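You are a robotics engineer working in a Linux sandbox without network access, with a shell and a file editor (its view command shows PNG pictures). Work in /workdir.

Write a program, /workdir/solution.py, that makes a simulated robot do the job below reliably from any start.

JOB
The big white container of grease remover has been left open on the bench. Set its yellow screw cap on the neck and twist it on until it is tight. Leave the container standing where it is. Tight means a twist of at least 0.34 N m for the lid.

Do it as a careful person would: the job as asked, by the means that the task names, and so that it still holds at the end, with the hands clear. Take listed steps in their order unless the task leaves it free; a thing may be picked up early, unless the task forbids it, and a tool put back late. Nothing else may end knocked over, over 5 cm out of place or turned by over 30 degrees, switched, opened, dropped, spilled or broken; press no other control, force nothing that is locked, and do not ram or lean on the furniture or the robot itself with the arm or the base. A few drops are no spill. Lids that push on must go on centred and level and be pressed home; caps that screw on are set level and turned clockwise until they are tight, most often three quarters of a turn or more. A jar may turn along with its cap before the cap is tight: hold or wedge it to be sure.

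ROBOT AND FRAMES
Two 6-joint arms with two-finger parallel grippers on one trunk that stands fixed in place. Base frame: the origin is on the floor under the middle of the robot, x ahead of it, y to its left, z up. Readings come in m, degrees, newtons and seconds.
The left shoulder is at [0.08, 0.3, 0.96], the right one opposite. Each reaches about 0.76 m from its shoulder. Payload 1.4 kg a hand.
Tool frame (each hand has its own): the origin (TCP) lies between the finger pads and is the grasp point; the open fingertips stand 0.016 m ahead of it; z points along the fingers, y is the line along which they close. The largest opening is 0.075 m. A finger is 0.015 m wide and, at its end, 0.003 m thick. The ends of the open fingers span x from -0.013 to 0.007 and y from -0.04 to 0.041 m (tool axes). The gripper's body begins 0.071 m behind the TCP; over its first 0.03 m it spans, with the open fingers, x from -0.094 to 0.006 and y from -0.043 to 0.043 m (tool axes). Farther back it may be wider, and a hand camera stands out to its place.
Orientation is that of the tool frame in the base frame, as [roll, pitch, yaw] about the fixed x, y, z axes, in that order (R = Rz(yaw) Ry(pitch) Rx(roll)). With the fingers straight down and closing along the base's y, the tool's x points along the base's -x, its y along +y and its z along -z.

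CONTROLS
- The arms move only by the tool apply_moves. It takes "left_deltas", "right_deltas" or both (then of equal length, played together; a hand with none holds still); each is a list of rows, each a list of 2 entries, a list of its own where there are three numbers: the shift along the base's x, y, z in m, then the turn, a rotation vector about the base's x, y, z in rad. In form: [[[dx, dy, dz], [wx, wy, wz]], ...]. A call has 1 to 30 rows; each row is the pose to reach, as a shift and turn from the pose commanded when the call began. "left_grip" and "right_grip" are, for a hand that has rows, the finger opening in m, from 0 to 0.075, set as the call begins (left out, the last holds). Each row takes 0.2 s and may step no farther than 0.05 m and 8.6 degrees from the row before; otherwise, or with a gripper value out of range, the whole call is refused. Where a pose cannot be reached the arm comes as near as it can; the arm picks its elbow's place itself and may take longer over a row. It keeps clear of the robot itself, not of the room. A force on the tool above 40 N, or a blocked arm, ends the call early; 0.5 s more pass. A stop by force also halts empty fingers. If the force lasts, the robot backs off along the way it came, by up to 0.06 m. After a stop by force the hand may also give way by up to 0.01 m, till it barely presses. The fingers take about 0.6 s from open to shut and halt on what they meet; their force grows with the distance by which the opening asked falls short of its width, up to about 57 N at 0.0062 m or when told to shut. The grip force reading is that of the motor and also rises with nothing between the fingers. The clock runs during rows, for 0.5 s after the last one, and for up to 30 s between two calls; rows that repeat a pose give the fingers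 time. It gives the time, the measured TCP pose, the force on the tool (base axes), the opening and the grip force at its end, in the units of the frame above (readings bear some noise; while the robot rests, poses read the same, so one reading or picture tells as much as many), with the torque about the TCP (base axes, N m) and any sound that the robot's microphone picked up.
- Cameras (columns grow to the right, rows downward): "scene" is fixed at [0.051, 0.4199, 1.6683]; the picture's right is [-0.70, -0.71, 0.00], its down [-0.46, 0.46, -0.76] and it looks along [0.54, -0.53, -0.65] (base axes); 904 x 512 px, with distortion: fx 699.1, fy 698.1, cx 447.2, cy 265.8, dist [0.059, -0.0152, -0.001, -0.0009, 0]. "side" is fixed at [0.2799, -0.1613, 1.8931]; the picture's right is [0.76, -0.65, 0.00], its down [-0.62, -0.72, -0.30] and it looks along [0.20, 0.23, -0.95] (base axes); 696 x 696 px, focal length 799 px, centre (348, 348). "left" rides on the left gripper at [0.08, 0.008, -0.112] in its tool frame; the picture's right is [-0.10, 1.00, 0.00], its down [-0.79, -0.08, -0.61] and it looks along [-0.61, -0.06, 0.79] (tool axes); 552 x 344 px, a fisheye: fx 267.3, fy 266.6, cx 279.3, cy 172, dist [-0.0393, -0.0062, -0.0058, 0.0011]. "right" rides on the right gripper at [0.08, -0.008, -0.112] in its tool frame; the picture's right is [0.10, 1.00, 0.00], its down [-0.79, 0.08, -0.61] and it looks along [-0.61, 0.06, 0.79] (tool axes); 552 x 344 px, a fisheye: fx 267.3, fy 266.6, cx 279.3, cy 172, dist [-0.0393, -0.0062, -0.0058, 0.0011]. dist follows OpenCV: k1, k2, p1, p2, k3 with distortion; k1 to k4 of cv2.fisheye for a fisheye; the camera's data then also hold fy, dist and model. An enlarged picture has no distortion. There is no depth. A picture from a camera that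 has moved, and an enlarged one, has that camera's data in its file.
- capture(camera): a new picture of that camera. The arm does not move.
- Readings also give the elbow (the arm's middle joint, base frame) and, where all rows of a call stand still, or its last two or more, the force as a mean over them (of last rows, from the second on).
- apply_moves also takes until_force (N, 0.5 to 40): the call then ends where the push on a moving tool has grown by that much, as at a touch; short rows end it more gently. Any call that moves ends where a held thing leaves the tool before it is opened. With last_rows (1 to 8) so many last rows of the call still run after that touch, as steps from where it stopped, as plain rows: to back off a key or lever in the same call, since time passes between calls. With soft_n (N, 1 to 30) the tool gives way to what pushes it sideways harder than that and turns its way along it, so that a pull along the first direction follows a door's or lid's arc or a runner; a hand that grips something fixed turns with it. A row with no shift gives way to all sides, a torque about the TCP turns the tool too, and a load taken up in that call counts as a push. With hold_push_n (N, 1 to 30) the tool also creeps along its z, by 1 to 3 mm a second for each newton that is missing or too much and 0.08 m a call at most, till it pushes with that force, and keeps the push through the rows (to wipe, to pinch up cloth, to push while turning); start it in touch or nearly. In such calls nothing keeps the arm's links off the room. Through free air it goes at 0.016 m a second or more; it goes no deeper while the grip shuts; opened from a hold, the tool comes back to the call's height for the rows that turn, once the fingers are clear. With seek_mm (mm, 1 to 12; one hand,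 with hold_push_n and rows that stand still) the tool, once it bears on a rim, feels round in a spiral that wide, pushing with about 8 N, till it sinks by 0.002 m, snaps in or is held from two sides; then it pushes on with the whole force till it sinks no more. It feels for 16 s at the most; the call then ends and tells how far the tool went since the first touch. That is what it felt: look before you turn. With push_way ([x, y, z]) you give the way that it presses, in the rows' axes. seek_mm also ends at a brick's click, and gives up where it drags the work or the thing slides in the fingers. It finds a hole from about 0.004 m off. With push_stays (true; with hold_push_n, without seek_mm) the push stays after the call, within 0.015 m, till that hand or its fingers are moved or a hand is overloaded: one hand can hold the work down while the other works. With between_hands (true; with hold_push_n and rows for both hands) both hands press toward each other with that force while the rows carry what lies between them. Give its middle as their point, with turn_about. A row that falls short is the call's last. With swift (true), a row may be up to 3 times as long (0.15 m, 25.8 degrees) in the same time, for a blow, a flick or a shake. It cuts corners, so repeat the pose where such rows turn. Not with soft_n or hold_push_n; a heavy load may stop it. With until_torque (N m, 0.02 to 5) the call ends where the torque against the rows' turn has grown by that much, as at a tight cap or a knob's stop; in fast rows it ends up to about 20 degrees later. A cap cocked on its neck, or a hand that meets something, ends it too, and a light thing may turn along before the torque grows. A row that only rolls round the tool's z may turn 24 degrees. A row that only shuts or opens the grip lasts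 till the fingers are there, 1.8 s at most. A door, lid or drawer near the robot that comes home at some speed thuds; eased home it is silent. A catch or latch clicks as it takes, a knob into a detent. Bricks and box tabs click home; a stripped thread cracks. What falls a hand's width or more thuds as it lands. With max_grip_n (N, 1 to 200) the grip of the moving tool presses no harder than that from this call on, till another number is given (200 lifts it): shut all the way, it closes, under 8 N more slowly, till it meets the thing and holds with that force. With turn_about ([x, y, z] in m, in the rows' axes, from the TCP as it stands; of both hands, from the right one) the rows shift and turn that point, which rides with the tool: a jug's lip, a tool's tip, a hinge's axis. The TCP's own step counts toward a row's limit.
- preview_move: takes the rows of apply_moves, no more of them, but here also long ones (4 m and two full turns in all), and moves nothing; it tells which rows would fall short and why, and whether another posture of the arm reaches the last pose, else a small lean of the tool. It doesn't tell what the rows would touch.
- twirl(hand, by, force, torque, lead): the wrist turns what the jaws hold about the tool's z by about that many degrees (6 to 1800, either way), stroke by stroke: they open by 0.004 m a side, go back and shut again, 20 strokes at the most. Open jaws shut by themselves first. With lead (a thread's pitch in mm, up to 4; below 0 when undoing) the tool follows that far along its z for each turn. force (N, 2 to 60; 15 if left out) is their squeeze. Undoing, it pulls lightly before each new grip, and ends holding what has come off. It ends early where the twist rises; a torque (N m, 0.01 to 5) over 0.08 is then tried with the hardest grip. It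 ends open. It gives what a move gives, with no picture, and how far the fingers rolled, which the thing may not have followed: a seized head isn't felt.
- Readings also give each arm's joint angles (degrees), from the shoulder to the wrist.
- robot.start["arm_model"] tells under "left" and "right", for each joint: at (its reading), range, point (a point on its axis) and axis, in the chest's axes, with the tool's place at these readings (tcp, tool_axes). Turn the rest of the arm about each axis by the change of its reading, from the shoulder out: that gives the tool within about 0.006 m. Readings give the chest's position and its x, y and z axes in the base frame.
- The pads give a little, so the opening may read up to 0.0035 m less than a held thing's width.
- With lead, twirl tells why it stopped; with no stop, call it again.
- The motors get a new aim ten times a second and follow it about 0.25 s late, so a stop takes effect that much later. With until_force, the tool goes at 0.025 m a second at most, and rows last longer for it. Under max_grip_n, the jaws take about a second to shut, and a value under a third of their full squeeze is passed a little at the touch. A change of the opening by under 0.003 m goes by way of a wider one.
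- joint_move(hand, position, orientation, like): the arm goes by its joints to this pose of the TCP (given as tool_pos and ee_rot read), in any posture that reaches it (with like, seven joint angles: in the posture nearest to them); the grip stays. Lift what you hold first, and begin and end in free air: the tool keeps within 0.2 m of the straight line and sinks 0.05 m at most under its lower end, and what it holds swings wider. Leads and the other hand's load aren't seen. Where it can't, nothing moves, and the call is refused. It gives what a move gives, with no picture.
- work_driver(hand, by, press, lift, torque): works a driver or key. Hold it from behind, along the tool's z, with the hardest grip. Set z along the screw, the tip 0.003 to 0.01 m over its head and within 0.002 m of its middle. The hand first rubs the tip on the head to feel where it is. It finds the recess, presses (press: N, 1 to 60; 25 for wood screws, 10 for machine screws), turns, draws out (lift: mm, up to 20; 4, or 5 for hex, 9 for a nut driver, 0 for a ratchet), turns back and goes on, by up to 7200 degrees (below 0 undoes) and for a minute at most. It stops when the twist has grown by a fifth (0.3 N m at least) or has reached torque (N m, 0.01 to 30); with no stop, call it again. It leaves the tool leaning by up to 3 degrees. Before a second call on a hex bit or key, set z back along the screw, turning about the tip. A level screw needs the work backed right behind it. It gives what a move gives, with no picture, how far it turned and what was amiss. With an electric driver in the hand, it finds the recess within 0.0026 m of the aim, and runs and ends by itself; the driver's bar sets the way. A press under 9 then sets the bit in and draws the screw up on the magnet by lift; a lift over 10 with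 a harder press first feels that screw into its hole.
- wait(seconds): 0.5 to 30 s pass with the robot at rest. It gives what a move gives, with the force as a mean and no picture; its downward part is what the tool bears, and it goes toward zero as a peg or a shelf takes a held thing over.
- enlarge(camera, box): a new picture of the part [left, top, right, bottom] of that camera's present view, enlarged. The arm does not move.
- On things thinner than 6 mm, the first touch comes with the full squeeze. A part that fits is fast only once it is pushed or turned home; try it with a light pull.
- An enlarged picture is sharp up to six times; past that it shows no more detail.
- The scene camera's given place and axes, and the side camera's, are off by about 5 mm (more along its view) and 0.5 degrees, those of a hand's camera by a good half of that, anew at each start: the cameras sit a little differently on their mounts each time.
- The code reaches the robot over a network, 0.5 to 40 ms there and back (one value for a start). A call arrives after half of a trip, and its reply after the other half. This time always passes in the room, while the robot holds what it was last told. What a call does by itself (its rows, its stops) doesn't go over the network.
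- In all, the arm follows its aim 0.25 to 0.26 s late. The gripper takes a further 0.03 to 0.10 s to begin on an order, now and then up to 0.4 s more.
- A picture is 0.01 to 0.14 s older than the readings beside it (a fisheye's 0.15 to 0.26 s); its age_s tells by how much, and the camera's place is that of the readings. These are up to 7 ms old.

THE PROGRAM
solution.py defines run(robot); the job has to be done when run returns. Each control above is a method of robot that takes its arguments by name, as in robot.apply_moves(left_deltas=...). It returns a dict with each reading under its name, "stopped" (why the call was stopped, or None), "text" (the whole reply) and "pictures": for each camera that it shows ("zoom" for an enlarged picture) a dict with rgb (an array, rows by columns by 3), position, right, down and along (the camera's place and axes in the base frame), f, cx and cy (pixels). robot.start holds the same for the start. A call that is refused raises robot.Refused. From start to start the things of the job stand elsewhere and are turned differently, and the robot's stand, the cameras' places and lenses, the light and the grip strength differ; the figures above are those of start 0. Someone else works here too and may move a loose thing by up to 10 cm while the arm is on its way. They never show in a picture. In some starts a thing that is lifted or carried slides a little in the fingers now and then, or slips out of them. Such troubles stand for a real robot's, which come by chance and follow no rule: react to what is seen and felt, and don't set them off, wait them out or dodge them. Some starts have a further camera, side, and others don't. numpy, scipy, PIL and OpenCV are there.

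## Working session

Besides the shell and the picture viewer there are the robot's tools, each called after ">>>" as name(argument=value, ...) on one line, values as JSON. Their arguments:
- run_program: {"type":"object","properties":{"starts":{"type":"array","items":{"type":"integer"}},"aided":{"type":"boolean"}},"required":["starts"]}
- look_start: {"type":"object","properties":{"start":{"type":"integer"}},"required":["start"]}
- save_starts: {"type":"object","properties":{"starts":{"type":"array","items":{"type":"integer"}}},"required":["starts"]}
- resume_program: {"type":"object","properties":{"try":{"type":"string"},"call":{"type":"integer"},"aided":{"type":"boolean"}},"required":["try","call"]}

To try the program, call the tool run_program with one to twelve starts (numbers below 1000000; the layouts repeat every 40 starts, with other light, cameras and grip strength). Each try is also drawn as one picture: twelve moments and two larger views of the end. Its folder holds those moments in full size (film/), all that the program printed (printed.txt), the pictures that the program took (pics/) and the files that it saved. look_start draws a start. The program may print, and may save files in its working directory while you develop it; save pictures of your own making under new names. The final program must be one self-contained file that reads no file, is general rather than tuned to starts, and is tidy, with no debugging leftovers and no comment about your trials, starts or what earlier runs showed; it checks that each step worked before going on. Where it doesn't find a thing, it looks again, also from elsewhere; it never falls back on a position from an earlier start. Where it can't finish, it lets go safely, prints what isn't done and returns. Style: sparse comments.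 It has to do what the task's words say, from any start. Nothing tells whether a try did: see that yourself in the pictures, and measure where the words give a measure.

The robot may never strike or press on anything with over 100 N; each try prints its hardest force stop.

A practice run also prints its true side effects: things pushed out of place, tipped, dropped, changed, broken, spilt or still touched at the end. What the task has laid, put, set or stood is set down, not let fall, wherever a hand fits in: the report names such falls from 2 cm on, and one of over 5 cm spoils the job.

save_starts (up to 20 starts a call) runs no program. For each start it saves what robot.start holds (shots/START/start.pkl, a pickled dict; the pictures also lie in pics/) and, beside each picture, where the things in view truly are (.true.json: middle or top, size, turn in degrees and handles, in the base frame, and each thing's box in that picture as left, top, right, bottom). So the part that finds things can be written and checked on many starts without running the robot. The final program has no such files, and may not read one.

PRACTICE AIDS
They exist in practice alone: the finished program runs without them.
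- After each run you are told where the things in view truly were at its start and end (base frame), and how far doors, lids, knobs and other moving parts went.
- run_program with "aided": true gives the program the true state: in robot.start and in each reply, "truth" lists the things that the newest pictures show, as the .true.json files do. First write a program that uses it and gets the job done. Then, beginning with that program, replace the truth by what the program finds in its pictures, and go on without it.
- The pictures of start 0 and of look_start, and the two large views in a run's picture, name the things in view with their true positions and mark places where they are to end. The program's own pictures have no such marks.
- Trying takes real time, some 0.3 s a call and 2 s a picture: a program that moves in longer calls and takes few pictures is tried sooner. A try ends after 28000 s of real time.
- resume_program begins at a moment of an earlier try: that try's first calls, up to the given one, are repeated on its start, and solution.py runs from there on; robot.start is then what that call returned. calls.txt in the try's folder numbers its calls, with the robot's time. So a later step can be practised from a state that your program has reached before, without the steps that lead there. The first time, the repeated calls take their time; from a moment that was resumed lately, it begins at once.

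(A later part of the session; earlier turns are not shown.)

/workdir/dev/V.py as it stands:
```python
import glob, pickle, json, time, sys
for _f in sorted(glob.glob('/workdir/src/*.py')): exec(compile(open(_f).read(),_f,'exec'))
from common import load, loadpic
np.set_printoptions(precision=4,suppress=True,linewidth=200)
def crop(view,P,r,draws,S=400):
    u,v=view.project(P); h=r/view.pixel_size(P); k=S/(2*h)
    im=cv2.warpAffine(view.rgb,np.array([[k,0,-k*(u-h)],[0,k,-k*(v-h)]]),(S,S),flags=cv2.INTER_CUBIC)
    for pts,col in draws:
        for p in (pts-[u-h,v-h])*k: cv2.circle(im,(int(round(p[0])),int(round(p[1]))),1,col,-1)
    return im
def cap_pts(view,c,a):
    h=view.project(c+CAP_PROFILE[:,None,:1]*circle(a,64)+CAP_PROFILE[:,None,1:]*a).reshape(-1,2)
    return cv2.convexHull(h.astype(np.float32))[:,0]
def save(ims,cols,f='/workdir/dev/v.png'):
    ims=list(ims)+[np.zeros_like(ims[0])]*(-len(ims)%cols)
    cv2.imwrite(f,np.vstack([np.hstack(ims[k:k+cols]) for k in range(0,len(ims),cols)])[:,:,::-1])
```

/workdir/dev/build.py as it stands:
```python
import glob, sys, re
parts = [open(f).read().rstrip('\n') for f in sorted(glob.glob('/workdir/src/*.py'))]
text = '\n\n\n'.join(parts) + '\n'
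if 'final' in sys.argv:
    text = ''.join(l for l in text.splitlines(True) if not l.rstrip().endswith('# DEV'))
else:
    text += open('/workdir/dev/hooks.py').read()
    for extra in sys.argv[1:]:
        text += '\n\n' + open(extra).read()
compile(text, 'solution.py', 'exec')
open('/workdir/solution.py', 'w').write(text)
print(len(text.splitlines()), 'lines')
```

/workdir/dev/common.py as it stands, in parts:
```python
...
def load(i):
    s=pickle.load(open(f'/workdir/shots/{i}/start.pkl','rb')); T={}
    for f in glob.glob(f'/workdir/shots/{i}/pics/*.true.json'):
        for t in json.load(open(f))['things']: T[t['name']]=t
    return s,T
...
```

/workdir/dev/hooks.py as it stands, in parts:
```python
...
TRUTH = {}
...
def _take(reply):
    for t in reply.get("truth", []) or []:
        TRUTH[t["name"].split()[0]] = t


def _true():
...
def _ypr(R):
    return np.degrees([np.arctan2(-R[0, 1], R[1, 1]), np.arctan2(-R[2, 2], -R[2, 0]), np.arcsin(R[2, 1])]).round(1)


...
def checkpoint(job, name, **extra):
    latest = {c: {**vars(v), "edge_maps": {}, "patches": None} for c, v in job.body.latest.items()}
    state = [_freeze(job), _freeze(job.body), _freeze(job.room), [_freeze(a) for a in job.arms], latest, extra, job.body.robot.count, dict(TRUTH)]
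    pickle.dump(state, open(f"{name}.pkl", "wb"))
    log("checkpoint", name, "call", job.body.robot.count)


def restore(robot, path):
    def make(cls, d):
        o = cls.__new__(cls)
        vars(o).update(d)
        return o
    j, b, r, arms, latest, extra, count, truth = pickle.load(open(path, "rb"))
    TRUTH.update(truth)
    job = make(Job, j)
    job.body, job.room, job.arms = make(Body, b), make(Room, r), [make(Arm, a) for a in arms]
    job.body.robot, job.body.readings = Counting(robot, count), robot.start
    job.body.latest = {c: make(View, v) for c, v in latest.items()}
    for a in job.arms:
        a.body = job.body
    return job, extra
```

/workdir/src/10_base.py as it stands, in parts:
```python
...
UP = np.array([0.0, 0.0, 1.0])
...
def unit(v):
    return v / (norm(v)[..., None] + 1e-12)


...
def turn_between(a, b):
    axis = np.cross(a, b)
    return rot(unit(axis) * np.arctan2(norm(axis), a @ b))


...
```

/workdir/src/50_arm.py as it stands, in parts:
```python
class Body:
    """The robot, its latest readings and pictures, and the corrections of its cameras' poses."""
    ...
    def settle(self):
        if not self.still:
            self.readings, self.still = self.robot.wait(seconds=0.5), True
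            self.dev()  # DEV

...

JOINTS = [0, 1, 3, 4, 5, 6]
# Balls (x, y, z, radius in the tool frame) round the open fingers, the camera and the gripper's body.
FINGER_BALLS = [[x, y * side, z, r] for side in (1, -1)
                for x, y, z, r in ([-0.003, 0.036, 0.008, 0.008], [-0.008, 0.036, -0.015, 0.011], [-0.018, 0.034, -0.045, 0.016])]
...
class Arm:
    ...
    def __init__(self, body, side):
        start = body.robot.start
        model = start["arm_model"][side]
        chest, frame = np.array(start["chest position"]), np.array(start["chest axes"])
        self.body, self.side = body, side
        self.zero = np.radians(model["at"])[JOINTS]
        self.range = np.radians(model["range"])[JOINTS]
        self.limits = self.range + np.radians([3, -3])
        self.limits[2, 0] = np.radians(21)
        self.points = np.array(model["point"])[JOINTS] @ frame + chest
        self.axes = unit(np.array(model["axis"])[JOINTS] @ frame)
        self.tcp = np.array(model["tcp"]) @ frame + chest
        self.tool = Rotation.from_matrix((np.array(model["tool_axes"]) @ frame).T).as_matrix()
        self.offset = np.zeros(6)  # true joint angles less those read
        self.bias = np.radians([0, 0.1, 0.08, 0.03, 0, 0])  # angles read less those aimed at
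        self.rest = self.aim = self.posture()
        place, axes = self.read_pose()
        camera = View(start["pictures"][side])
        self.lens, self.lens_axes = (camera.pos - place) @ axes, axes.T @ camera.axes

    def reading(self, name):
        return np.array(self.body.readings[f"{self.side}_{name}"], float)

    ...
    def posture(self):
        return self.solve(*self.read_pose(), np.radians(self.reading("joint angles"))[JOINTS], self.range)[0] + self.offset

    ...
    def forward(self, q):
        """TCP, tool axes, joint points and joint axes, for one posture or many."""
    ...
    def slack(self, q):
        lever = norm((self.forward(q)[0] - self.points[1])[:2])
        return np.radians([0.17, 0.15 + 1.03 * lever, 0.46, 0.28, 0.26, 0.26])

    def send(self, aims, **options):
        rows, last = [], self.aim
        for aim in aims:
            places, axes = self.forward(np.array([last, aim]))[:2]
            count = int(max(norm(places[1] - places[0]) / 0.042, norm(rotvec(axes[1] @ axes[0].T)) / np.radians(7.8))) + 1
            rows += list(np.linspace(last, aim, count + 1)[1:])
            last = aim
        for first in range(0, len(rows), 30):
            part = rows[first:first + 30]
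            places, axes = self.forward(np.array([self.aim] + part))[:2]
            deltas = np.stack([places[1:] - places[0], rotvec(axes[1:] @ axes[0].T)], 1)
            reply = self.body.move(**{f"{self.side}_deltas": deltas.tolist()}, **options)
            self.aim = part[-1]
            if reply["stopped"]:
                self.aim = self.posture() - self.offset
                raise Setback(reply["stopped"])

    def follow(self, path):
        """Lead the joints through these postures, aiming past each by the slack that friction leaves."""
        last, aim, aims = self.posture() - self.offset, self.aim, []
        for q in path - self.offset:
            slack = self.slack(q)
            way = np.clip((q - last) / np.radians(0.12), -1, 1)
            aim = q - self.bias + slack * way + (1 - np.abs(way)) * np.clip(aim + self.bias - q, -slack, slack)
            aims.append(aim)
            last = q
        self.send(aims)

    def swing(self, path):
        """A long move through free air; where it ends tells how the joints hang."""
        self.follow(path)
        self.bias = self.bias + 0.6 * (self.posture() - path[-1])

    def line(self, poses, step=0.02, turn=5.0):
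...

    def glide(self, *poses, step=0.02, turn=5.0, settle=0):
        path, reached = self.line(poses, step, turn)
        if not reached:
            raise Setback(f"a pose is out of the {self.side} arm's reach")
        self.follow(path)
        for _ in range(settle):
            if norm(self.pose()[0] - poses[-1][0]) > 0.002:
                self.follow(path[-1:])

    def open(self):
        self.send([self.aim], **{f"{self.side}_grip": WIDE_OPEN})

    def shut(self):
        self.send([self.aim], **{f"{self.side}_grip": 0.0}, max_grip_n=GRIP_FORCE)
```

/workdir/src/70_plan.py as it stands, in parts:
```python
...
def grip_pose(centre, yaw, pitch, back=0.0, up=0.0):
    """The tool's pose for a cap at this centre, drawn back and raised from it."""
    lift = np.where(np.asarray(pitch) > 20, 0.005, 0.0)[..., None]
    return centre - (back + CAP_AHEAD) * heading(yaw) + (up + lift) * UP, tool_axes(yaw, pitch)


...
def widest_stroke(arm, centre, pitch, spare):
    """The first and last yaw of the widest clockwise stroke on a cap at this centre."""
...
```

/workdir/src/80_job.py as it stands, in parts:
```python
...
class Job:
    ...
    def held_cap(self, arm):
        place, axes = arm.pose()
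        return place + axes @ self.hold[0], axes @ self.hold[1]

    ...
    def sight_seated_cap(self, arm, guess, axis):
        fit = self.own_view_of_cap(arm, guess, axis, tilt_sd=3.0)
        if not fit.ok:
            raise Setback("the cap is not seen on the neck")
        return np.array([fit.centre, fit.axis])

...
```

View /workdir/runs/020_start5/film.png

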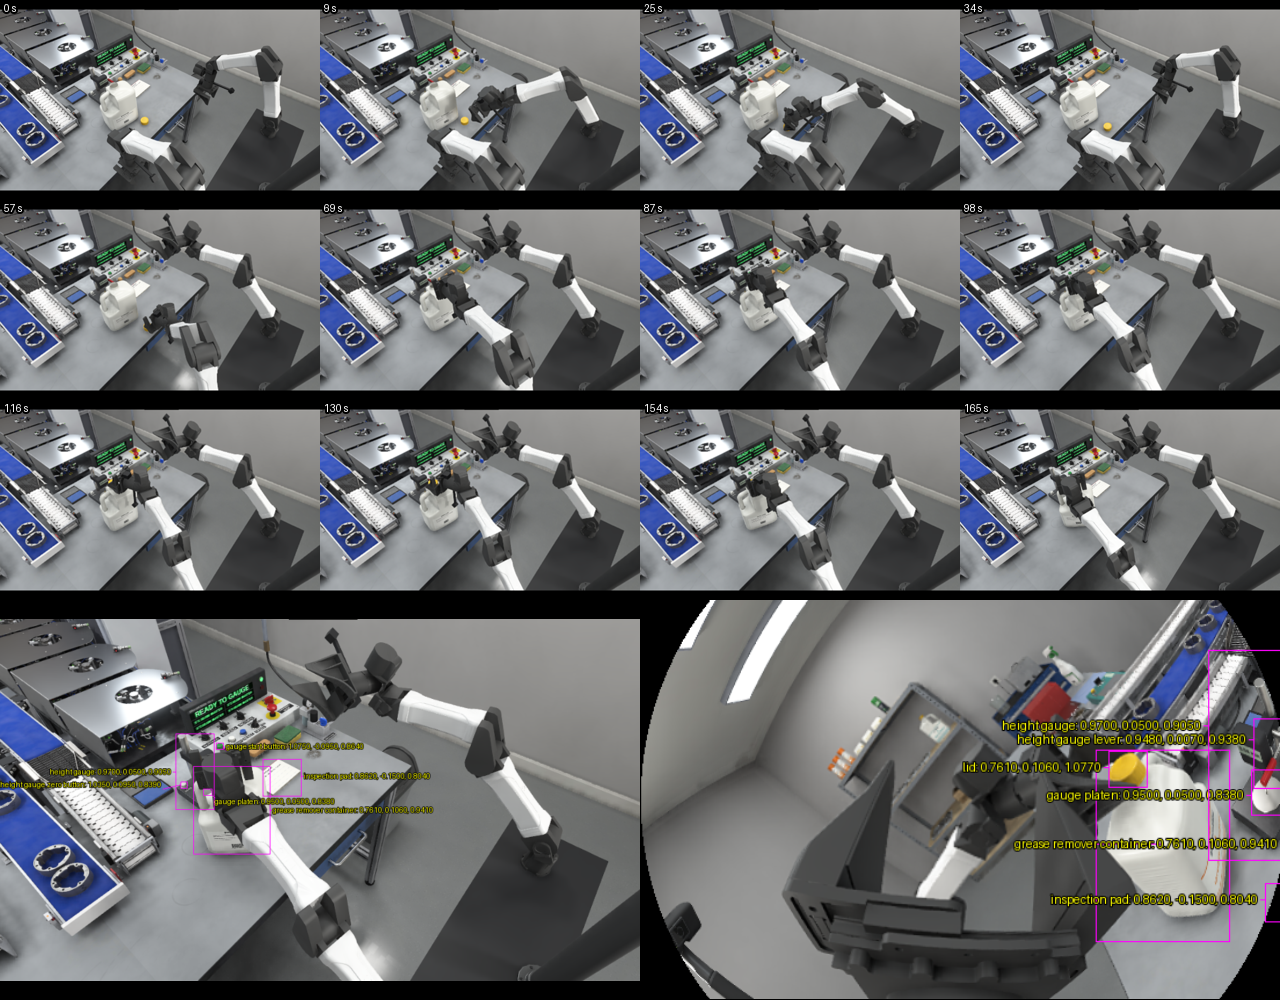

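```bash
cd /workdir; python -c "
import pickle,json,numpy as np
s=pickle.load(open('shots/5/start.pkl','rb'))
print(json.dumps(s['arm_model']['left']))
print(s.keys())
"; cat shots/5/pics/*side.true.json; cat dev/t9.py; tail -5 runs/020_start5/calls.txt | cut -c1-400
```

```text
{"at": [0.29, 26.74, 0.0, 93.28, 59.48, 89.68, -0.3], "range": [[-148.0, 173.0], [-88.0, 118.0], [0.0, 0.0], [2.0, 175.0], [-88.0, 88.0], [2.0, 178.0], [-118.0, 118.0]], "point": [[0.06, 0.3, -0.0409], [0.08, 0.2999, 0.0], [0.08, 0.2999, 0.0], [0.1988, 0.2993, 0.2358], [0.4409, 0.2981, 0.1652], [0.4811, 0.2979, 0.0915], [0.4419, 0.2979, 0.0559]], "axis": [[0.0, 0.0, -1.0], [0.005, 1.0, 0.0], [0.0, 0.0, 0.0], [0.005, 1.0, 0.0], [0.005, 1.0, 0.0], [1.0, -0.005, 0.0088], [-0.0088, 0.0055, 0.9999]], "slides": [false, false, false, false, false, false, false], "tcp": [0.399, 0.2976, -0.0755], "tool_axes": [[-0.9999, 0.0103, -0.0089], [0.0103, 0.9999, -0.0055], [0.0088, -0.0055, -0.9999]]}
dict_keys(['stopped', 'text', 'time_s', 'left_tool_pos', 'left_ee_rot', 'left_contact_force', 'left_moment', 'left_grip_width', 'left_gripper_force', 'left_joint angles', 'left_elbow', 'right_tool_pos', 'right_ee_rot', 'right_contact_force', 'right_moment', 'right_grip_width', 'right_gripper_force', 'right_joint angles', 'right_elbow', 'chest position', 'chest axes', 'pictures', 'arm_model'])
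{"time_s": 0.0, "things": [{"name": "grease remover container", "centre": [0.754, 0.102, 0.941], "size": [0.185, 0.128, 0.283], "yaw": 78.0, "tilt": 0, "foot_top_z": [0.8, 1.083], "handles": [[0.77, 0.177, 0.982]], "box": [378, 251, 531, 466]}, {"name": "lid", "centre": [0.63, 0.033, 0.811], "size": [0.048, 0.048, 0.022], "yaw": -90.0, "tilt": 0, "foot_top_z": [0.8, 0.822], "box": [357, 460, 396, 502]}, {"name": "tool drawer", "centre": [0.703, -0.13, 0.687], "handles": [[0.507, -0.13, 0.705]], "moves": "slides", "axis": [-1.0, 0.0, 0.0], "now": 0.0, "shut_open": [0.0, 0.36], "box": [315, 590, 366, 696]}]}from V import *
log=lambda *a:None
class R: pass
Body.dev=lambda *a:None
for i in map(int,sys.argv[1:]) if len(sys.argv)>1 else range(40):
    s,T=load(i); r=R(); r.start=s; b=Body(r); A={k:Arm(b,k) for k in ('left','right')}; t=time.time()
    room=Room(); d=T.get('tool drawer'); room.edge=d['handles'][0][0]+.023 if d else .58; j=T['grease remover container']
    room.mouth=np.r_[j['centre'][:2],MOUTH_Z]; room.yaw=j['yaw']; room.cap=np.array(T['lid']['centre'])
    o=f'{i:2d}'; P={k:capping_plan(room,a) for k,a in A.items()}; o+=' '+' '.join(f'{k[0]}:{w:.0f}/{p}' for k,(w,p) in P.items())
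    k=max(P,key=lambda k:P[k][0]); a=A[k]; ph=P[k][1]; other=A['left' if k=='right' else 'right']
    m,y,_=best_grips(room,a,room.cap[None],[ph]); o+=f' direct {m[0]:.3f}'
    try:
        aa,tilt,y0,spot,y1=staging_plan(room,A.values(),a,ph); o+=f' {aa.side[0]} p{tilt} {y0-aa.facing(room.cap):.0f} {room.cap[1]:.2f}->{spot[1]:.2f}'
        oo=A['left' if aa.side=='right' else 'right']
        o+=f' r{len(level_route(room,aa,grip_pose(room.cap,y0,tilt,up=.03),grip_pose(spot,y1,tilt,up=.03),oo.balls(oo.rest)))}'
        m,y,_=best_grips(room,a,spot[None],[ph]); o+=f' m{m[0]:.3f}'
        path=level_route(room,a,grip_pose(spot,y[0],ph,up=.11),standoff_pose(room.mouth,a.facing(room.mouth),ph),other.balls(other.rest)); o+=f' route {len(path)}'
        W=watching_postures(room,other,a.facing(room.mouth),a.balls(path[::3]),[s['pictures'][c]['position'] for c in ('side','scene')]); 
        p,Rr=other.forward(W[0])[:2]; L=p+Rr@other.lens; v=room.mouth+.02*UP-L
        o+=f' watch {len(W)} D{norm(v):.2f} el{np.degrees(np.arcsin(-unit(v)[2])):.0f} az{bearing(v)-a.facing(room.mouth):.0f} gap{room.gap(other.balls(W[0]),a.balls(path[::3])):.3f}'
        o+=f' {len(free_route(room,other,W[0],a.balls(a.rest)))}'
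    except (Setback,IndexError) as e: o+=' '+str(e)
    print(o,round(time.time()-t,1),flush=True)
189 161.2 s apply_moves
190 161.9 s apply_moves
191 162.7 s apply_moves
192 163.6 s apply_moves
193 164.6 s apply_moves
```

```bash
cd /workdir; cat > dev/x2.py <<'EOF'
def run(robot):
    job, e = restore(robot, "/workdir/runs/020_start5/seated.pkl")
    arm, yaw, pitch = job.arms[e["k"]], e["yaw"], e["pitch"]
    body = job.body
    def show(tag):
        o = body.readings
        q = arm.posture() - arm.offset
        print(f"{tag} t{o['time_s']:.2f} z{o['left_tool_pos'][2]:.4f} j{np.array(o['left_joint angles'])[JOINTS]} aim-q{np.degrees(arm.aim - q).round(2)} F{np.array(o['left_contact_force'])} M{np.array(o['left_moment'])}", _true()[:34], flush=True)
    Body.dev = lambda self, arguments=None: _take(self.readings)
    def waits(n):
        for k in range(n):
            body.readings = body.robot.wait(seconds=0.5 + 0.03 * k); _take(body.readings); show("  wait")
    print("bias", np.degrees(arm.bias), "slack", np.degrees(arm.slack(arm.posture())), "offset", np.degrees(arm.offset))
    show("start"); waits(2)
    arm.open(); show("open"); waits(2)
    c, a = job.held_cap(arm)
    arm.glide(grip_pose(c, yaw, pitch, 0.0, 0.032)); show("up"); waits(6)
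    arm.glide(grip_pose(c, yaw, pitch, 0.0, 0.024)); show("down8"); waits(6)
    arm.glide(grip_pose(c, yaw, pitch, 0.0, 0.026)); show("up2"); waits(4)
    arm.glide(grip_pose(c, yaw, pitch, 0.0, 0.024)); show("down2"); waits(4)
    arm.glide(grip_pose(c, yaw, pitch, 0.0, 0.0)); show("down"); waits(3)
    print(body.readings["text"])
EOF
python dev/build.py dev/x2.py
```

```text
1339 lines
```

>>> resume_program(try="020_start5", call=116, aided=true)

```text
start 5: the program ran to its end; ended at 135 s after 33 calls; force stops 0; side effects: none; picture: runs/021_start5/film.png
truly, at the start (base frame, m): grease remover container middle [0.754, 0.102, 0.941], turned 78.0 degrees; lid middle [0.63, 0.033, 0.811], turned -90.0 degrees; tool drawer middle [0.703, -0.13, 0.687], slid to 0.0 (shut 0.0, open 0.36)
truly, at the end (base frame, m): grease remover container middle [0.754, 0.102, 0.941], turned 78.0 degrees; lid middle [0.754, 0.102, 1.078], turned -87.0 degrees; height gauge lever middle [0.948, 0.007, 0.938], turned to -0.0 degrees (shut 0.0, open 60.0); gauge platen middle [0.95, 0.05, 0.838], slid to -0.0 (shut 0.0, open 0.055); height gauge middle [0.97, 0.05, 0.905], turned -90.0 degrees; height gauge zero button middle [1.035, 0.095, 0.839], slid to -0.0 (shut 0.0, open 0.004); rubber stamp middle [0.97, -0.095, 0.839], turned -90.0 degrees; inspection pad middle [0.862, -0.15, 0.804], turned -87.0 degrees; gauge start button middle [1.075, -0.095, 0.864], slid to -0.0 (shut 0.0, open 0.004); tool drawer middle [0.703, -0.13, 0.687], slid to 0.0 (shut 0.0, open 0.36); mastering button middle [1.075, -0.15, 0.864], slid to -0.0 (shut 0.0, open 0.004)
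truly, parts that move: tool drawer slides from 0 (shut) to 360 (open) mm: 0 at the start, 0 to 0 on the way, 0 at the end; height gauge lever turns from 0 (shut) to 60 (open) degrees: -0 at the start, -0 to -0 on the way, -0 at the end; gauge platen slides from 0 (shut) to 55 (open) mm: -0 at the start, -0 to -0 on the way, -0 at the end; height gauge zero button slides from 0 (shut) to 4 (open) mm: -0 at the start, -0 to -0 on the way, -0 at the end; gauge start button slides from 0 (shut) to 4 (open) mm: -0 at the start, -0 to -0 on the way, -0 at the end; mastering button slides from 0 (shut) to 4 (open) mm: -0 at the start, -0 to -0 on the way, -0 at the end
25.50 z1.1249 j[17.6 50.9 44.8 -7.3 92.3  0.9] aim-q[-0.02 -0.81 -0.96  0.3  -0.1  -0.21] F[ 3.5 -0.9 -0.3] M[ 0.01  0.05 -0.02] lid rel[0 0 7] y-87.0 t0 jug[0.754
down2 t126.20 z1.1191 j[17.4 51.1 45.5 -7.9 91.7  1. ] aim-q[-0.18 -0.2  -0.01 -0.18 -0.04 -0.25] F[ 6.5 -3.1  2.1] M[0.05 0.09 0.02] lid rel[0 0 7] y-87.0 t0 jug[0.754
  wait t127.20 z1.1193 j[17.4 51.  45.5 -7.9 91.8  1. ] aim-q[-0.17 -0.17 -0.03 -0.18 -0.13 -0.24] F[ 5.4 -2.2  2. ] M[-0.01  0.04  0.01] lid rel[0 0 7] y-87.0 t0 jug[0.754
  wait t128.30 z1.1192 j[17.4 51.  45.5 -7.9 91.8  1. ] aim-q[-0.17 -0.16 -0.06 -0.16 -0.13 -0.24] F[ 5.6 -1.6  1.9] M[0.01 0.06 0.02] lid rel[0 0 7] y-87.0 t0 jug[0.754
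  wait t129.40 z1.1192 j[17.4 51.  45.6 -7.9 91.8  1. ] aim-q[-0.14 -0.16 -0.07 -0.16  0.   -0.25] F[ 5.6 -1.8  1.8] M[0.   0.06 0.05] lid rel[0 0 7] y-87.0 t0 jug[0.754
  wait t130.50 z1.1191 j[17.4 51.  45.6 -7.9 91.8  1. ] aim-q[-0.14 -0.15 -0.09 -0.14  0.   -0.25] F[ 5.6 -1.9  1.8] M[0.02 0.04 0.07] lid rel[0 0 7] y-87.0 t0 jug[0.754
down t131.50 z1.0959 j[ 17.3  50.4  51.8 -13.4  92.    0.9] aim-q[-0.07 -1.27  0.52 -0.8   0.19 -0.13] F[12.9 -3.4  2.3] M[0.03 0.16 0.02] lid rel[0 0 7] y-87.0 t0 jug[0.754
  wait t132.50 z1.0956 j[ 17.3  50.5  51.8 -13.4  92.1   0.9] aim-q[-0.09 -1.25  0.44 -0.74  0.17 -0.14] F[ 8.8 -2.4  2.1] M[ 0.02  0.09 -0.01] lid rel[0 0 7] y-87.0 t0 jug[0.754
  wait t133.60 z1.0957 j[ 17.3  50.4  51.8 -13.5  92.1   0.9] aim-q[-0.09 -1.25  0.46 -0.76  0.17 -0.14] F[ 8.3 -2.   1.4] M[0.   0.08 0.  ] lid rel[0 0 7] y-87.0 t0 jug[0.754
  wait t134.70 z1.0957 j[ 17.3  50.4  51.8 -13.5  92.1   0.9] aim-q[-0.09 -1.25  0.46 -0.76  0.17 -0.13] F[ 7.6 -3.4  0.5] M[ 0.05  0.1  -0.02] lid rel[0 0 7] y-87.0 t0 jug[0.754
time_s: 134.7
left_tool_pos: [0.7458, 0.0916, 1.0957]
left_ee_rot: [-38.2, 88.5, -53.5]
left_contact_force: [7.6, -3.4, 0.5]
left_mean force: [8.79, -2.81, 1.0]
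left_moment: [0.05, 0.1, -0.02]
left_grip_width: 0.0749
left_gripper_force: 0.1
left_joint angles: [17.3, 50.4, 0.0, 51.8, -13.5, 92.1, 0.9]
left_elbow: [0.2731, 0.2328, 1.1281]
right_tool_pos: [0.6742, -0.0908, 1.2632]
right_ee_rot: [-80.4, -30.4, -18.8]
right_contact_force: [0.6, 0.9, 1.1]
right_mean force: [0.21, 0.22, 0.5]
right_moment: [0.02, 0.07, -0.01]
right_grip_width: 0.0749
right_gripper_force: 0.0
right_joint angles: [6.5, 53.3, 0.0, 34.1, -19.9, 22.0, -99.8]
right_elbow: [0.29, -0.274, 1.118]
chest position: [-0.0001, 0.0001, 0.96]
chest axes: [[1.0, 0.0, 0.0], [0.0, 1.0, 0.0], [0.0, 0.0, 1.0]]
```

```bash
cd /workdir; cut -c1-200 runs/021_start5/printed.txt | head -30
```

```text
bias [-0.0331  0.1356  0.1869  0.3535  0.0369 -0.13  ] slack [0.17   0.8702 0.46   0.28   0.26   0.26  ] offset [-1.4209  1.491  -1.4316  3.3058 -1.9349 -0.8503]
start t100.30 z1.1065 j[ 16.5  50.1  51.5 -14.3  91.    0.4] aim-q[-0.03 -1.01  0.53 -1.04  0.09 -0.04] F[10.5 -2.1  1.6] M[0.   0.14 0.02] lid rel[0 0 7] y-87.0 t0 jug[0.754
  wait t101.40 z1.1065 j[ 16.5  50.   51.5 -14.3  91.    0.4] aim-q[ 0.01 -1.01  0.53 -1.05  0.22 -0.08] F[11.  -4.2  1.7] M[ 0.01  0.11 -0.04] lid rel[0 0 7] y-87.0 t0 jug[0.754
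  wait t102.40 z1.1065 j[ 16.5  50.   51.6 -14.3  91.    0.4] aim-q[ 0.01 -0.98  0.48 -1.04  0.22 -0.11] F[10.8 -3.9  1.6] M[ 0.02  0.06 -0.05] lid rel[0 0 7] y-87.0 t0 jug[0.754
open t103.30 z1.1064 j[ 16.4  49.8  52.1 -14.6  91.    0.4] aim-q[ 0.09 -0.78 -0.   -0.64  0.31 -0.05] F[ 8.5 -2.6  1.1] M[-0.01  0.06  0.  ] lid rel[0 0 7] y-87.0 t0 jug[0.754
  wait t104.40 z1.1064 j[ 16.4  49.8  52.1 -14.6  91.    0.4] aim-q[ 0.09 -0.78 -0.   -0.64  0.31 -0.05] F[ 8.9 -3.4  0.7] M[0.01 0.08 0.02] lid rel[0 0 7] y-87.0 t0 jug[0.754
  wait t105.40 z1.1064 j[ 16.4  49.8  52.1 -14.7  91.    0.4] aim-q[ 0.09 -0.75 -0.06 -0.61  0.31 -0.05] F[ 7.8 -2.6  0.5] M[0.   0.06 0.02] lid rel[0 0 7] y-87.0 t0 jug[0.754
up t106.30 z1.1376 j[17.1 50.9 42.7 -6.2 91.5  1.2] aim-q[ 0.47  1.35 -1.16  1.05  0.67  0.02] F[-11.   4.  -3.] M[ 0.01 -0.17 -0.02] lid rel[0 0 7] y-87.0 t0 jug[0.754
  wait t107.40 z1.1377 j[17.1 50.9 42.7 -6.2 91.5  1.2] aim-q[ 0.46  1.37 -1.18  1.05  0.66  0.02] F[-10.5   4.2  -2.9] M[ 0.01 -0.13 -0.02] lid rel[0 0 7] y-87.0 t0 jug[0.754
  wait t108.40 z1.1377 j[17.1 50.9 42.7 -6.2 91.5  1.2] aim-q[ 0.46  1.37 -1.18  1.05  0.66  0.02] F[-10.5   3.1  -2.6] M[-0.03 -0.08 -0.01] lid rel[0 0 7] y-87.0 t0 jug[0.754
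  wait t109.50 z1.1377 j[17.1 51.  42.6 -6.2 91.5  1.2] aim-q[ 0.45  1.32 -1.08  1.01  0.65  0.02] F[-9.7  3.2 -2.6] M[ 0.01 -0.12 -0.03] lid rel[0 0 7] y-87.0 t0 jug[0.754
  wait t110.70 z1.1377 j[17.1 51.  42.6 -6.2 91.5  1.2] aim-q[ 0.44  1.3  -1.05  1.    0.64  0.02] F[-9.5  3.5 -1.7] M[ 0.03 -0.1  -0.05] lid rel[0 0 7] y-87.0 t0 jug[0.754
  wait t111.80 z1.1377 j[17.1 51.  42.6 -6.2 91.5  1.2] aim-q[ 0.46  1.29 -1.03  0.99  0.76  0.02] F[-10.2   2.7  -2.9] M[ 0.03 -0.13 -0.03] lid rel[0 0 7] y-87.0 t0 jug[0.754
  wait t113.00 z1.1377 j[17.1 51.  42.6 -6.2 91.5  1.2] aim-q[ 0.46  1.29 -1.03  0.99  0.76  0.02] F[-9.1  3.1 -3.1] M[-0.02 -0.08 -0.02] lid rel[0 0 7] y-87.0 t0 jug[0.754
down8 t113.80 z1.1131 j[17.2 51.7 45.2 -7.7 91.5  1. ] aim-q[ 0.4  -0.06  0.28 -0.39  0.73 -0.27] F[11.9 -3.2  3. ] M[0.   0.12 0.  ] lid rel[0 0 7] y-87.0 t0 jug[0.754
  wait t114.80 z1.1112 j[17.2 51.8 45.3 -7.7 91.5  1. ] aim-q[ 0.35 -0.09  0.09 -0.37  0.58 -0.29] F[ 4.7 -0.8  1. ] M[0.03 0.05 0.  ] lid rel[0 0 7] y-87.0 t0 jug[0.754
  wait t115.80 z1.1112 j[17.2 51.8 45.3 -7.7 91.5  1. ] aim-q[ 0.38 -0.12  0.19 -0.5   0.7  -0.21] F[ 4.  -0.8  1.3] M[-0.01  0.07 -0.02] lid rel[0 0 7] y-87.0 t0 jug[0.754
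  wait t116.90 z1.1111 j[17.2 51.8 45.3 -7.7 91.5  1. ] aim-q[ 0.36 -0.09  0.12 -0.45  0.69 -0.21] F[ 5.2 -0.9  1.2] M[ 0.    0.05 -0.05] lid rel[0 0 7] y-87.0 t0 jug[0.754
  wait t118.10 z1.1111 j[17.2 51.8 45.4 -7.7 91.5  1. ] aim-q[ 0.36 -0.09  0.12 -0.46  0.69 -0.21] F[ 3.6 -1.2  1.8] M[ 0.    0.1  -0.02] lid rel[0 0 7] y-87.0 t0 jug[0.754
  wait t119.20 z1.1111 j[17.2 51.8 45.4 -7.7 91.5  1. ] aim-q[ 0.35 -0.1   0.15 -0.48  0.68 -0.21] F[ 4.  -1.3  1. ] M[0.05 0.04 0.03] lid rel[0 0 7] y-87.0 t0 jug[0.754
  wait t120.40 z1.1110 j[17.2 51.8 45.4 -7.7 91.5  1. ] aim-q[ 0.35 -0.1   0.12 -0.45  0.68 -0.21] F[ 3.6 -0.1  0.2] M[ 0.01  0.06 -0.02] lid rel[0 0 7] y-87.0 t0 jug[0.754
up2 t121.20 z1.1217 j[17.6 51.  45.  -7.3 92.3  0.9] aim-q[-0.01 -1.02 -1.    0.21 -0.19 -0.18] F[-4.9  2.4 -5.4] M[-0.04 -0.08 -0.06] lid rel[0 0 7] y-87.0 t0 jug[0.754
  wait t122.20 z1.1244 j[17.6 50.9 44.8 -7.3 92.3  0.9] aim-q[-0.01 -0.86 -0.89  0.19 -0.09 -0.18] F[ 4.8 -1.  -0.6] M[-0.03  0.06 -0.08] lid rel[0 0 7] y-87.0 t0 jug[0.754
  wait t123.20 z1.1246 j[17.6 50.9 44.8 -7.3 92.3  0.9] aim-q[-0.02 -0.84 -0.97  0.33 -0.1  -0.23] F[ 3.5 -1.4 -1.3] M[-0.03 -0.02 -0.03] lid rel[0 0 7] y-87.0 t0 jug[0.754
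  wait t124.30 z1.1248 j[17.6 50.9 44.8 -7.3 92.3  0.9] aim-q[-0.02 -0.81 -0.99  0.32 -0.1  -0.22] F[ 4.1 -1.7 -0.8] M[ 0.    0.01 -0.05] lid rel[0 0 7] y-87.0 t0 jug[0.754
  wait t125.50 z1.1249 j[17.6 50.9 44.8 -7.3 92.3  0.9] aim-q[-0.02 -0.81 -0.96  0.3  -0.1  -0.21] F[ 3.5 -0.9 -0.3] M[ 0.01  0.05 -0.02] lid rel[0 0 7] y-87.0 t0 jug[0.754
down2 t126.20 z1.1191 j[17.4 51.1 45.5 -7.9 91.7  1. ] aim-q[-0.18 -0.2  -0.01 -0.18 -0.04 -0.25] F[ 6.5 -3.1  2.1] M[0.05 0.09 0.02] lid rel[0 0 7] y-87.0 t0 jug[0.754
  wait t127.20 z1.1193 j[17.4 51.  45.5 -7.9 91.8  1. ] aim-q[-0.17 -0.17 -0.03 -0.18 -0.13 -0.24] F[ 5.4 -2.2  2. ] M[-0.01  0.04  0.01] lid rel[0 0 7] y-87.0 t0 jug[0.754
  wait t128.30 z1.1192 j[17.4 51.  45.5 -7.9 91.8  1. ] aim-q[-0.17 -0.16 -0.06 -0.16 -0.13 -0.24] F[ 5.6 -1.6  1.9] M[0.01 0.06 0.02] lid rel[0 0 7] y-87.0 t0 jug[0.754
  wait t129.40 z1.1192 j[17.4 51.  45.6 -7.9 91.8  1. ] aim-q[-0.14 -0.16 -0.07 -0.16  0.   -0.25] F[ 5.6 -1.8  1.8] M[0.   0.06 0.05] lid rel[0 0 7] y-87.0 t0 jug[0.754
```

```bash
cd /workdir; grep -rhi "block" runs/*/printed.txt | cut -c1-300 | head; cat > dev/x3.py <<'EOF'
def run(robot):
    job, e = restore(robot, "/workdir/runs/020_start5/seated.pkl")
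    arm, yaw, pitch = job.arms[e["k"]], e["yaw"], e["pitch"]
    body = job.body
    def show(tag):
        o = body.readings
        q = arm.posture() - arm.offset
        print(f"{tag} t{o['time_s']:.1f} {np.array(o['left_tool_pos'])} j{np.degrees(q).round(1)} aim-q{np.degrees(arm.aim - q).round(1)} F{np.array(o['left_contact_force'])} M{np.array(o['left_moment'])}", _true(), o["stopped"] or "", flush=True)
    Body.dev = lambda self, arguments=None: _take(self.readings)
    K = np.array([80, 80, 80, 10, 10, 10.0])
    arm.follow(arm.posture()[None]); show("relax")
    q = arm.posture()
    tcp, tool, points, ways = arm.forward(q)
    per_newton = np.cross(ways, tcp - points) @ -UP / K
    print(np.degrees(per_newton))
    base = q - arm.offset - arm.bias
    last = 0
    try:
        for f in (1, 2, 3, 4, 6, 8, 10, 12, 6, 0):
            arm.send([base + per_newton * g for g in np.linspace(last, f, 4)[1:]]); show(f"F{f}")
            last = f
    except Setback as error:
        show("stop"); print(body.readings["text"])
EOF
python dev/build.py dev/x3.py
```

```text
seek p=[0.6212 0.079  1.0923] ypr=[57.  -4.5 -3.2] F=[0.2 0.8 0.8] Mz=-0.06 w=0.0469 g=25.2 lid=[0.614 0.084 1.102] y-50.0 t15 jug=[0.611 0.083] y-128.0 t0 {'stopped': 'stopped in row 2 (right hand): the arm was blocked; the commanded pose is now the measured one', 'the right tool went since the fir
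stopped in row 2 (right hand): the arm was blocked; the commanded pose is now the measured one
1340 lines
```

>>> resume_program(try="020_start5", call=116, aided=true)

```text
start 5: the program ran to its end; ended at 109 s after 7 calls; force stops 0; side effects: degreaser/cap is still touched; picture: runs/022_start5/film.png
truly, at the start (base frame, m): grease remover container middle [0.754, 0.102, 0.941], turned 78.0 degrees; lid middle [0.63, 0.033, 0.811], turned -90.0 degrees; tool drawer middle [0.703, -0.13, 0.687], slid to 0.0 (shut 0.0, open 0.36)
truly, at the end (base frame, m): grease remover container middle [0.754, 0.102, 0.941], turned 78.0 degrees; lid middle [0.754, 0.102, 1.078], turned -87.0 degrees; height gauge lever middle [0.948, 0.007, 0.938], turned to -0.0 degrees (shut 0.0, open 60.0); gauge platen middle [0.95, 0.05, 0.838], slid to -0.0 (shut 0.0, open 0.055); height gauge middle [0.97, 0.05, 0.905], turned -90.0 degrees; height gauge zero button middle [1.035, 0.095, 0.839], slid to -0.0 (shut 0.0, open 0.004); rubber stamp middle [0.97, -0.095, 0.839], turned -90.0 degrees; inspection pad middle [0.862, -0.15, 0.804], turned -87.0 degrees; gauge start button middle [1.075, -0.095, 0.864], slid to -0.0 (shut 0.0, open 0.004)
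truly, parts that move: tool drawer slides from 0 (shut) to 360 (open) mm: 0 at the start, 0 to 0 on the way, 0 at the end; height gauge lever turns from 0 (shut) to 60 (open) degrees: -0 at the start, -0 to -0 on the way, -0 at the end; gauge platen slides from 0 (shut) to 55 (open) mm: -0 at the start, -0 to -0 on the way, -0 at the end; height gauge zero button slides from 0 (shut) to 4 (open) mm: -0 at the start, -0 to -0 on the way, -0 at the end; gauge start button slides from 0 (shut) to 4 (open) mm: -0 at the start, -0 to -0 on the way, -0 at the end
relax t101.1 [0.7476 0.0989 1.1065] j[ 16.5  50.1  51.5 -14.2  91.    0.4] aim-q[ 0.  -1.   0.3 -0.6  0.2 -0.1] F[11.  -4.2  1.8] M[0.03 0.13 0.  ] lid rel[0 0 7] y-87.0 t0 jug[0.754 0.102] y78.0 t0 
[0.     0.5003 0.3522 1.3737 0.0002 0.0018]
F1 t102.2 [0.748  0.0992 1.1049] j[ 16.4  50.2  51.5 -14.2  90.8   0.5] aim-q[0.1 0.3 0.1 1.1 0.1 0. ] F[ 2.4 -0.5 -0.3] M[ 0.01 -0.22 -0.02] lid rel[0 0 7] y-87.0 t0 jug[0.754 0.102] y78.0 t0 
F2 t103.4 [0.7476 0.0985 1.1039] j[ 16.5  50.1  51.6 -14.1  90.9   0.4] aim-q[0.  0.8 0.4 2.3 0.1 0.2] F[-0.8  1.   0.4] M[-0.04 -0.11  0.  ] lid rel[0 0 7] y-87.0 t0 jug[0.754 0.102] y78.0 t0 
F3 t104.6 [0.7479 0.0984 1.103 ] j[ 16.5  50.2  51.8 -14.4  90.9   0.5] aim-q[0.  1.2 0.6 4.  0.1 0. ] F[-5.2  1.4  0.1] M[ 0.   -0.03 -0.05] lid rel[0 0 7] y-87.0 t0 jug[0.754 0.102] y78.0 t0 
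F4 t105.9 [0.7481 0.0977 1.1021] j[ 16.6  50.3  51.7 -14.5  91.    0.5] aim-q[-0.   1.6  1.   5.5 -0.   0.1] F[-3.3  1.3  1.8] M[0.05 0.   0.02] lid rel[0 0 7] y-87.0 t0 jug[0.754 0.102] y78.0 t0 
F6 t107.1 [0.7483 0.0986 1.1006] j[ 16.5  50.4  51.7 -14.3  91.    0.4] aim-q[ 0.   2.5  1.7  8.  -0.   0.2] F[-1.1  0.7  4.2] M[ 0.05 -0.16  0.  ] lid rel[0 0 7] y-87.0 t0 jug[0.754 0.102] y78.0 t0 
stop t108.8 [0.7484 0.1004 1.104 ] j[ 16.4  50.1  52.  -14.9  90.9   0.3] aim-q[0. 0. 0. 0. 0. 0.] F[-7.8  1.6  0.1] M[0.01 0.02 0.05] lid rel[0 0 7] y-87.0 t0 jug[0.754 0.102] y78.0 t0 stopped in row 3 (left hand): the arm was blocked; the commanded pose is now the measured one
time_s: 108.8
left_tool_pos: [0.7484, 0.1004, 1.104]
left_ee_rot: [-7.4, 87.2, -22.9]
left_contact_force: [-7.8, 1.6, 0.1]
left_moment: [0.01, 0.02, 0.05]
left_grip_width: 0.0458
left_gripper_force: 42.4
left_joint angles: [16.4, 50.1, 0.0, 52.2, -15.0, 90.9, 0.3]
left_elbow: [0.273, 0.2369, 1.129]
right_tool_pos: [0.6742, -0.0919, 1.2641]
right_ee_rot: [-80.4, -30.5, -19.0]
right_contact_force: [-3.8, -0.4, -2.0]
right_moment: [-0.01, -0.02, 0.0]
right_grip_width: 0.0749
right_gripper_force: 0.0
right_joint angles: [6.4, 53.3, 0.0, 33.9, -19.8, 22.0, -99.7]
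right_elbow: [0.29, -0.274, 1.118]
left joints allow a turn about the tool's z of: [110.0, -110.0]
chest position: [-0.0001, 0.0001, 0.96]
chest axes: [[1.0, 0.0, 0.0], [0.0, 1.0, 0.0], [0.0, 0.0, 1.0]]
stops so far: 1
stopped in row 3 (left hand): the arm was blocked; the commanded pose is now the measured one
```

```bash
cd /workdir; python - <<'EOF'
import re
p='src/50_arm.py'; s=open(p).read()
s=s.replace('''JOINTS = [0, 1, 3, 4, 5, 6]
''','''JOINTS = [0, 1, 3, 4, 5, 6]
STIFFNESS = np.array([80.0, 80.0, 80.0, 10.0, 10.0, 10.0])  # N m per radian
''')
s=s.replace('''        self.rest = self.aim = self.posture()
''','''        self.rest = self.aim = self.posture()
        self.effort = np.zeros(2)  # the downward push and the clockwise twist that the aim provides for
''')
old=s[s.index('    def follow(self, path):'):s.index('    def swing(')]
new='''    def strain(self, q, effort):
        """How far the soft joints must be aimed past a posture to push down and twist clockwise."""
        tcp, _, points, ways = self.forward(q)
        return -(effort[0] * np.cross(ways, tcp - points) + effort[1] * ways)[:, 2] / STIFFNESS

    def follow(self, path, effort=(0.0, 0.0)):
        """Lead the joints through these postures, aiming past each by the slack that friction leaves."""
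        last = self.posture() - self.offset
        aim, aims = self.aim - self.strain(last + self.offset, self.effort), []
        for q, share in zip(path - self.offset, np.linspace(0, 1, len(path) + 1)[1:]):
            slack = self.slack(q)
            way = np.clip((q - last) / np.radians(0.12), -1, 1)
            aim = q - self.bias + slack * way + (1 - np.abs(way)) * np.clip(aim + self.bias - q, -slack, slack)
            aims.append(aim + self.strain(q + self.offset, self.effort + share * (effort - self.effort)))
            last = q
        self.effort = np.array(effort, float)
        self.send(aims)

'''
s=s.replace(old,new)
s=s.replace('''                self.aim = self.posture() - self.offset
                raise''','''                self.aim, self.effort = self.posture() - self.offset, np.zeros(2)
                raise''')
s=s.replace("def glide(self, *poses, step=0.02, turn=5.0, settle=0):","def glide(self, *poses, step=0.02, turn=5.0, settle=0, effort=(0.0, 0.0)):")
s=s.replace('''reach")
        self.follow(path)
''','''reach")
        self.follow(path, effort)
''')
open(p,'w').write(s)
p='dev/hooks.py'; s=open(p).read()
s=s.replace("        a.body = job.body\n","        a.body = job.body\n        vars(a).setdefault('effort', np.zeros(2))\n")
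open(p,'w').write(s)
EOF
cat > dev/x4.py <<'EOF'
def run(robot):
    job, e = restore(robot, "/workdir/runs/020_start5/seated.pkl")
    arm, yaw, pitch = job.arms[e["k"]], e["yaw"], e["pitch"]
    body = job.body
    def show(tag):
        o = body.readings
        q = arm.posture() - arm.offset
        L, J = TRUTH["lid"], TRUTH["grease"]
        print(f"{tag} t{o['time_s']:.0f} yaw{_ypr(arm.pose()[1])} aim-q{np.degrees(arm.aim - q).round(1)} F{np.array(o['left_contact_force'])} Mz{o['left_moment'][2]:.2f} rel{(L['yaw']-J['yaw'])%360:.0f} jug{J['centre'][:2]} y{J['yaw']} t{J['tilt']} z{L['centre'][2]}", o["stopped"] or "", o.get("heard") or "", flush=True)
    Body.dev = lambda self, arguments=None: _take(self.readings)
    arm.follow(arm.posture()[None]); arm.open()
    head = tail = job.sight_seated_cap(arm, *job.held_cap(arm))
    first, last = widest_stroke(arm, head[0], min(pitch, 5), 0.004)
    def pose(at):
        centre, axis = tail + (head - tail) * (at - last) / (first - last)
        place, axes = grip_pose(np.zeros(3), at, pitch)
        lean = turn_between(UP, unit(axis))
        return centre + lean @ place, lean @ axes
    def arc(start, end):
        return [pose(at) for at in np.linspace(start, end, int(abs(end - start) / 6) + 2)]
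    arm.glide(*arc(yaw, last), turn=7)
    at = last
    for stroke in range(3):
        tail = job.sight_seated_cap(arm, *tail)
        arm.glide(*arc(at, first), turn=7)
        head = job.sight_seated_cap(arm, *head)
        arm.glide(pose(first)); arm.shut(); show("shut")
        if stroke == 2:
            break
        at = last + 5 * stroke
        arm.glide(*arc(first, at), turn=7); show("stroke")
        arm.follow(arm.posture()[None]); arm.open()
    body.still = False; body.settle()
    checkpoint(job, "tight", k=e["k"], head=head, tail=tail, first=first, last=last, pitch=pitch)
    at, twist = first, 0.0
    for push, count in ((0, 7), (3, 4), (6, 8), (0, 4)):
        arm.follow(arm.posture()[None].repeat(3, 0), (push, twist)); show(f"push {push}")
        for _ in range(count):
            at -= 2
            arm.glide(pose(at), effort=(push, twist)); show(f"  {at:.0f} ff{twist:.2f}")
            twist = np.clip(0.5 * twist + 0.5 * (arm.reading("moment")[2] - 0.045), 0, 0.8)
    arm.follow(arm.posture()[None]); arm.open(); show("open")
EOF
python dev/build.py dev/x4.py
```

```text
1369 lines
```

>>> resume_program(try="020_start5", call=116, aided=true)

```text
start 5: the program ran to its end; ended at 161 s after 69 calls; force stops 0; side effects: none; picture: runs/023_start5/film.png
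truly, at the start (base frame, m): grease remover container middle [0.754, 0.102, 0.941], turned 78.0 degrees; lid middle [0.63, 0.033, 0.811], turned -90.0 degrees; tool drawer middle [0.703, -0.13, 0.687], slid to 0.0 (shut 0.0, open 0.36)
truly, at the end (base frame, m): grease remover container middle [0.755, 0.102, 0.941], turned 77.0 degrees; lid middle [0.755, 0.102, 1.077], turned 135.0 degrees; height gauge lever middle [0.948, 0.007, 0.938], turned to -0.0 degrees (shut 0.0, open 60.0); gauge platen middle [0.95, 0.05, 0.838], slid to -0.0 (shut 0.0, open 0.055); height gauge middle [0.97, 0.05, 0.905], turned -90.0 degrees; height gauge zero button middle [1.035, 0.095, 0.839], slid to -0.0 (shut 0.0, open 0.004); rubber stamp middle [0.97, -0.095, 0.839], turned -90.0 degrees; inspection pad middle [0.862, -0.15, 0.804], turned -87.0 degrees; gauge start button middle [1.075, -0.095, 0.864], slid to -0.0 (shut 0.0, open 0.004)
truly, parts that move: tool drawer slides from 0 (shut) to 360 (open) mm: 0 at the start, 0 to 0 on the way, 0 at the end; height gauge lever turns from 0 (shut) to 60 (open) degrees: -0 at the start, -0 to -0 on the way, -0 at the end; gauge platen slides from 0 (shut) to 55 (open) mm: -0 at the start, -0 to -0 on the way, -0 at the end; height gauge zero button slides from 0 (shut) to 4 (open) mm: -0 at the start, -0 to -0 on the way, -0 at the end; gauge start button slides from 0 (shut) to 4 (open) mm: -0 at the start, -0 to -0 on the way, -0 at the end
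g[0.755, 0.102] y78.0 t0 z1.077  
  -10 ff0.05 t147 yaw[-9.1  0.8  0.8] aim-q[-0.1  1.  -0.   4.2 -1.7 -2.1] F[-3.3 -0.1  0.4] Mz0.09 rel82 jug[0.755, 0.102] y78.0 t0 z1.077  
  -12 ff0.05 t148 yaw[-11.6   1.    0.8] aim-q[ 0.1  0.4  0.6  3.8 -1.  -2.3] F[ 0.8 -0.9  1.6] Mz0.12 rel79 jug[0.756, 0.102] y78.0 t0 z1.078  
push 6 t149 yaw[-11.7   1.4   0.7] aim-q[ 0.1  1.9  1.7  7.5 -0.6 -0.3] F[ 5.7 -1.4  5.2] Mz0.03 rel79 jug[0.755, 0.102] y78.0 t0 z1.077  
  -14 ff0.06 t150 yaw[-13.6   1.8   1. ] aim-q[-0.1  2.1  2.   7.1 -1.2 -2.3] F[-3.6  0.9  3.8] Mz0.03 rel78 jug[0.755, 0.102] y78.0 t0 z1.077  
  -16 ff0.02 t150 yaw[-15.6   2.3   1. ] aim-q[ 0.   3.1  1.4  6.4 -1.  -2.3] F[-9.7  2.3  3.5] Mz0.12 rel76 jug[0.755, 0.102] y78.0 t0 z1.077  
  -18 ff0.05 t151 yaw[-17.7   2.3   1. ] aim-q[ 0.1  3.6  1.5  6.6 -0.9 -2.5] F[-1.8  1.   5.7] Mz0.12 rel74 jug[0.755, 0.102] y78.0 t0 z1.077  
  -20 ff0.06 t152 yaw[-19.9   2.5   1. ] aim-q[ 0.   3.6  1.4  6.7 -0.9 -2.6] F[-11.3   3.6   2.8] Mz0.08 rel72 jug[0.755, 0.102] y78.0 t0 z1.077  
  -22 ff0.05 t153 yaw[-22.2   2.5   1.1] aim-q[ 0.1  3.7  1.3  6.9 -0.4 -2.6] F[-10.6   3.2   3.7] Mz0.05 rel70 jug[0.755, 0.102] y78.0 t0 z1.077  
  -24 ff0.03 t153 yaw[-23.7   2.6   1.2] aim-q[-0.   3.9  0.7  7.7 -0.8 -2.6] F[-9.3  2.7  4.1] Mz0.03 rel68 jug[0.755, 0.102] y78.0 t0 z1.077  
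  -26 ff0.01 t154 yaw[-26.    3.1   1.3] aim-q[ 0.1  3.6  1.5  7.  -0.2 -2.6] F[-12.5   3.3   3.9] Mz0.07 rel66 jug[0.755, 0.102] y78.0 t0 z1.077  
  -28 ff0.02 t155 yaw[-27.8   3.2   1.2] aim-q[-0.   3.7  1.3  6.7 -0.6 -2.7] F[-5.5  1.2  5. ] Mz0.03 rel64 jug[0.755, 0.102] y78.0 t0 z1.077  
push 0 t156 yaw[-27.7   3.    1.1] aim-q[ 0.2  0.9 -0.2 -1.  -0.1 -0.3] F[-18.    4.3   0.6] Mz0.05 rel64 jug[0.755, 0.102] y78.0 t0 z1.077  
  -30 ff0.00 t157 yaw[-30.    2.8   1.5] aim-q[ 0.2  0.9 -1.  -0.5 -0.1 -2.8] F[-11.1   1.7  -0.1] Mz0.02 rel63 jug[0.755, 0.102] y77.0 t0 z1.077  
  -32 ff0.00 t158 yaw[-31.7   3.1   1.6] aim-q[ 0.   0.7 -0.5 -0.6 -0.6 -2.8] F[-17.8   3.6  -0.4] Mz0.11 rel61 jug[0.755, 0.102] y77.0 t0 z1.077  
  -34 ff0.03 t158 yaw[-33.7   3.2   1.6] aim-q[ 0.   0.8 -0.6 -0.2 -0.7 -3. ] F[-10.5   2.7  -0.7] Mz0.02 rel59 jug[0.755, 0.102] y77.0 t0 z1.077  
  -36 ff0.00 t159 yaw[-35.5   3.3   1.7] aim-q[-0.   0.8 -0.9  0.2 -0.8 -3. ] F[-11.2   1.7   0.5] Mz0.01 rel58 jug[0.755, 0.102] y77.0 t0 z1.077  
open t161 yaw[-35.6   3.2   1.4] aim-q[ 0.1  0.6 -0.5  0.  -0.1 -0.5] F[-6.3  1.4 -1.6] Mz0.06 rel58 jug[0.755, 0.102] y77.0 t0 z1.077
```

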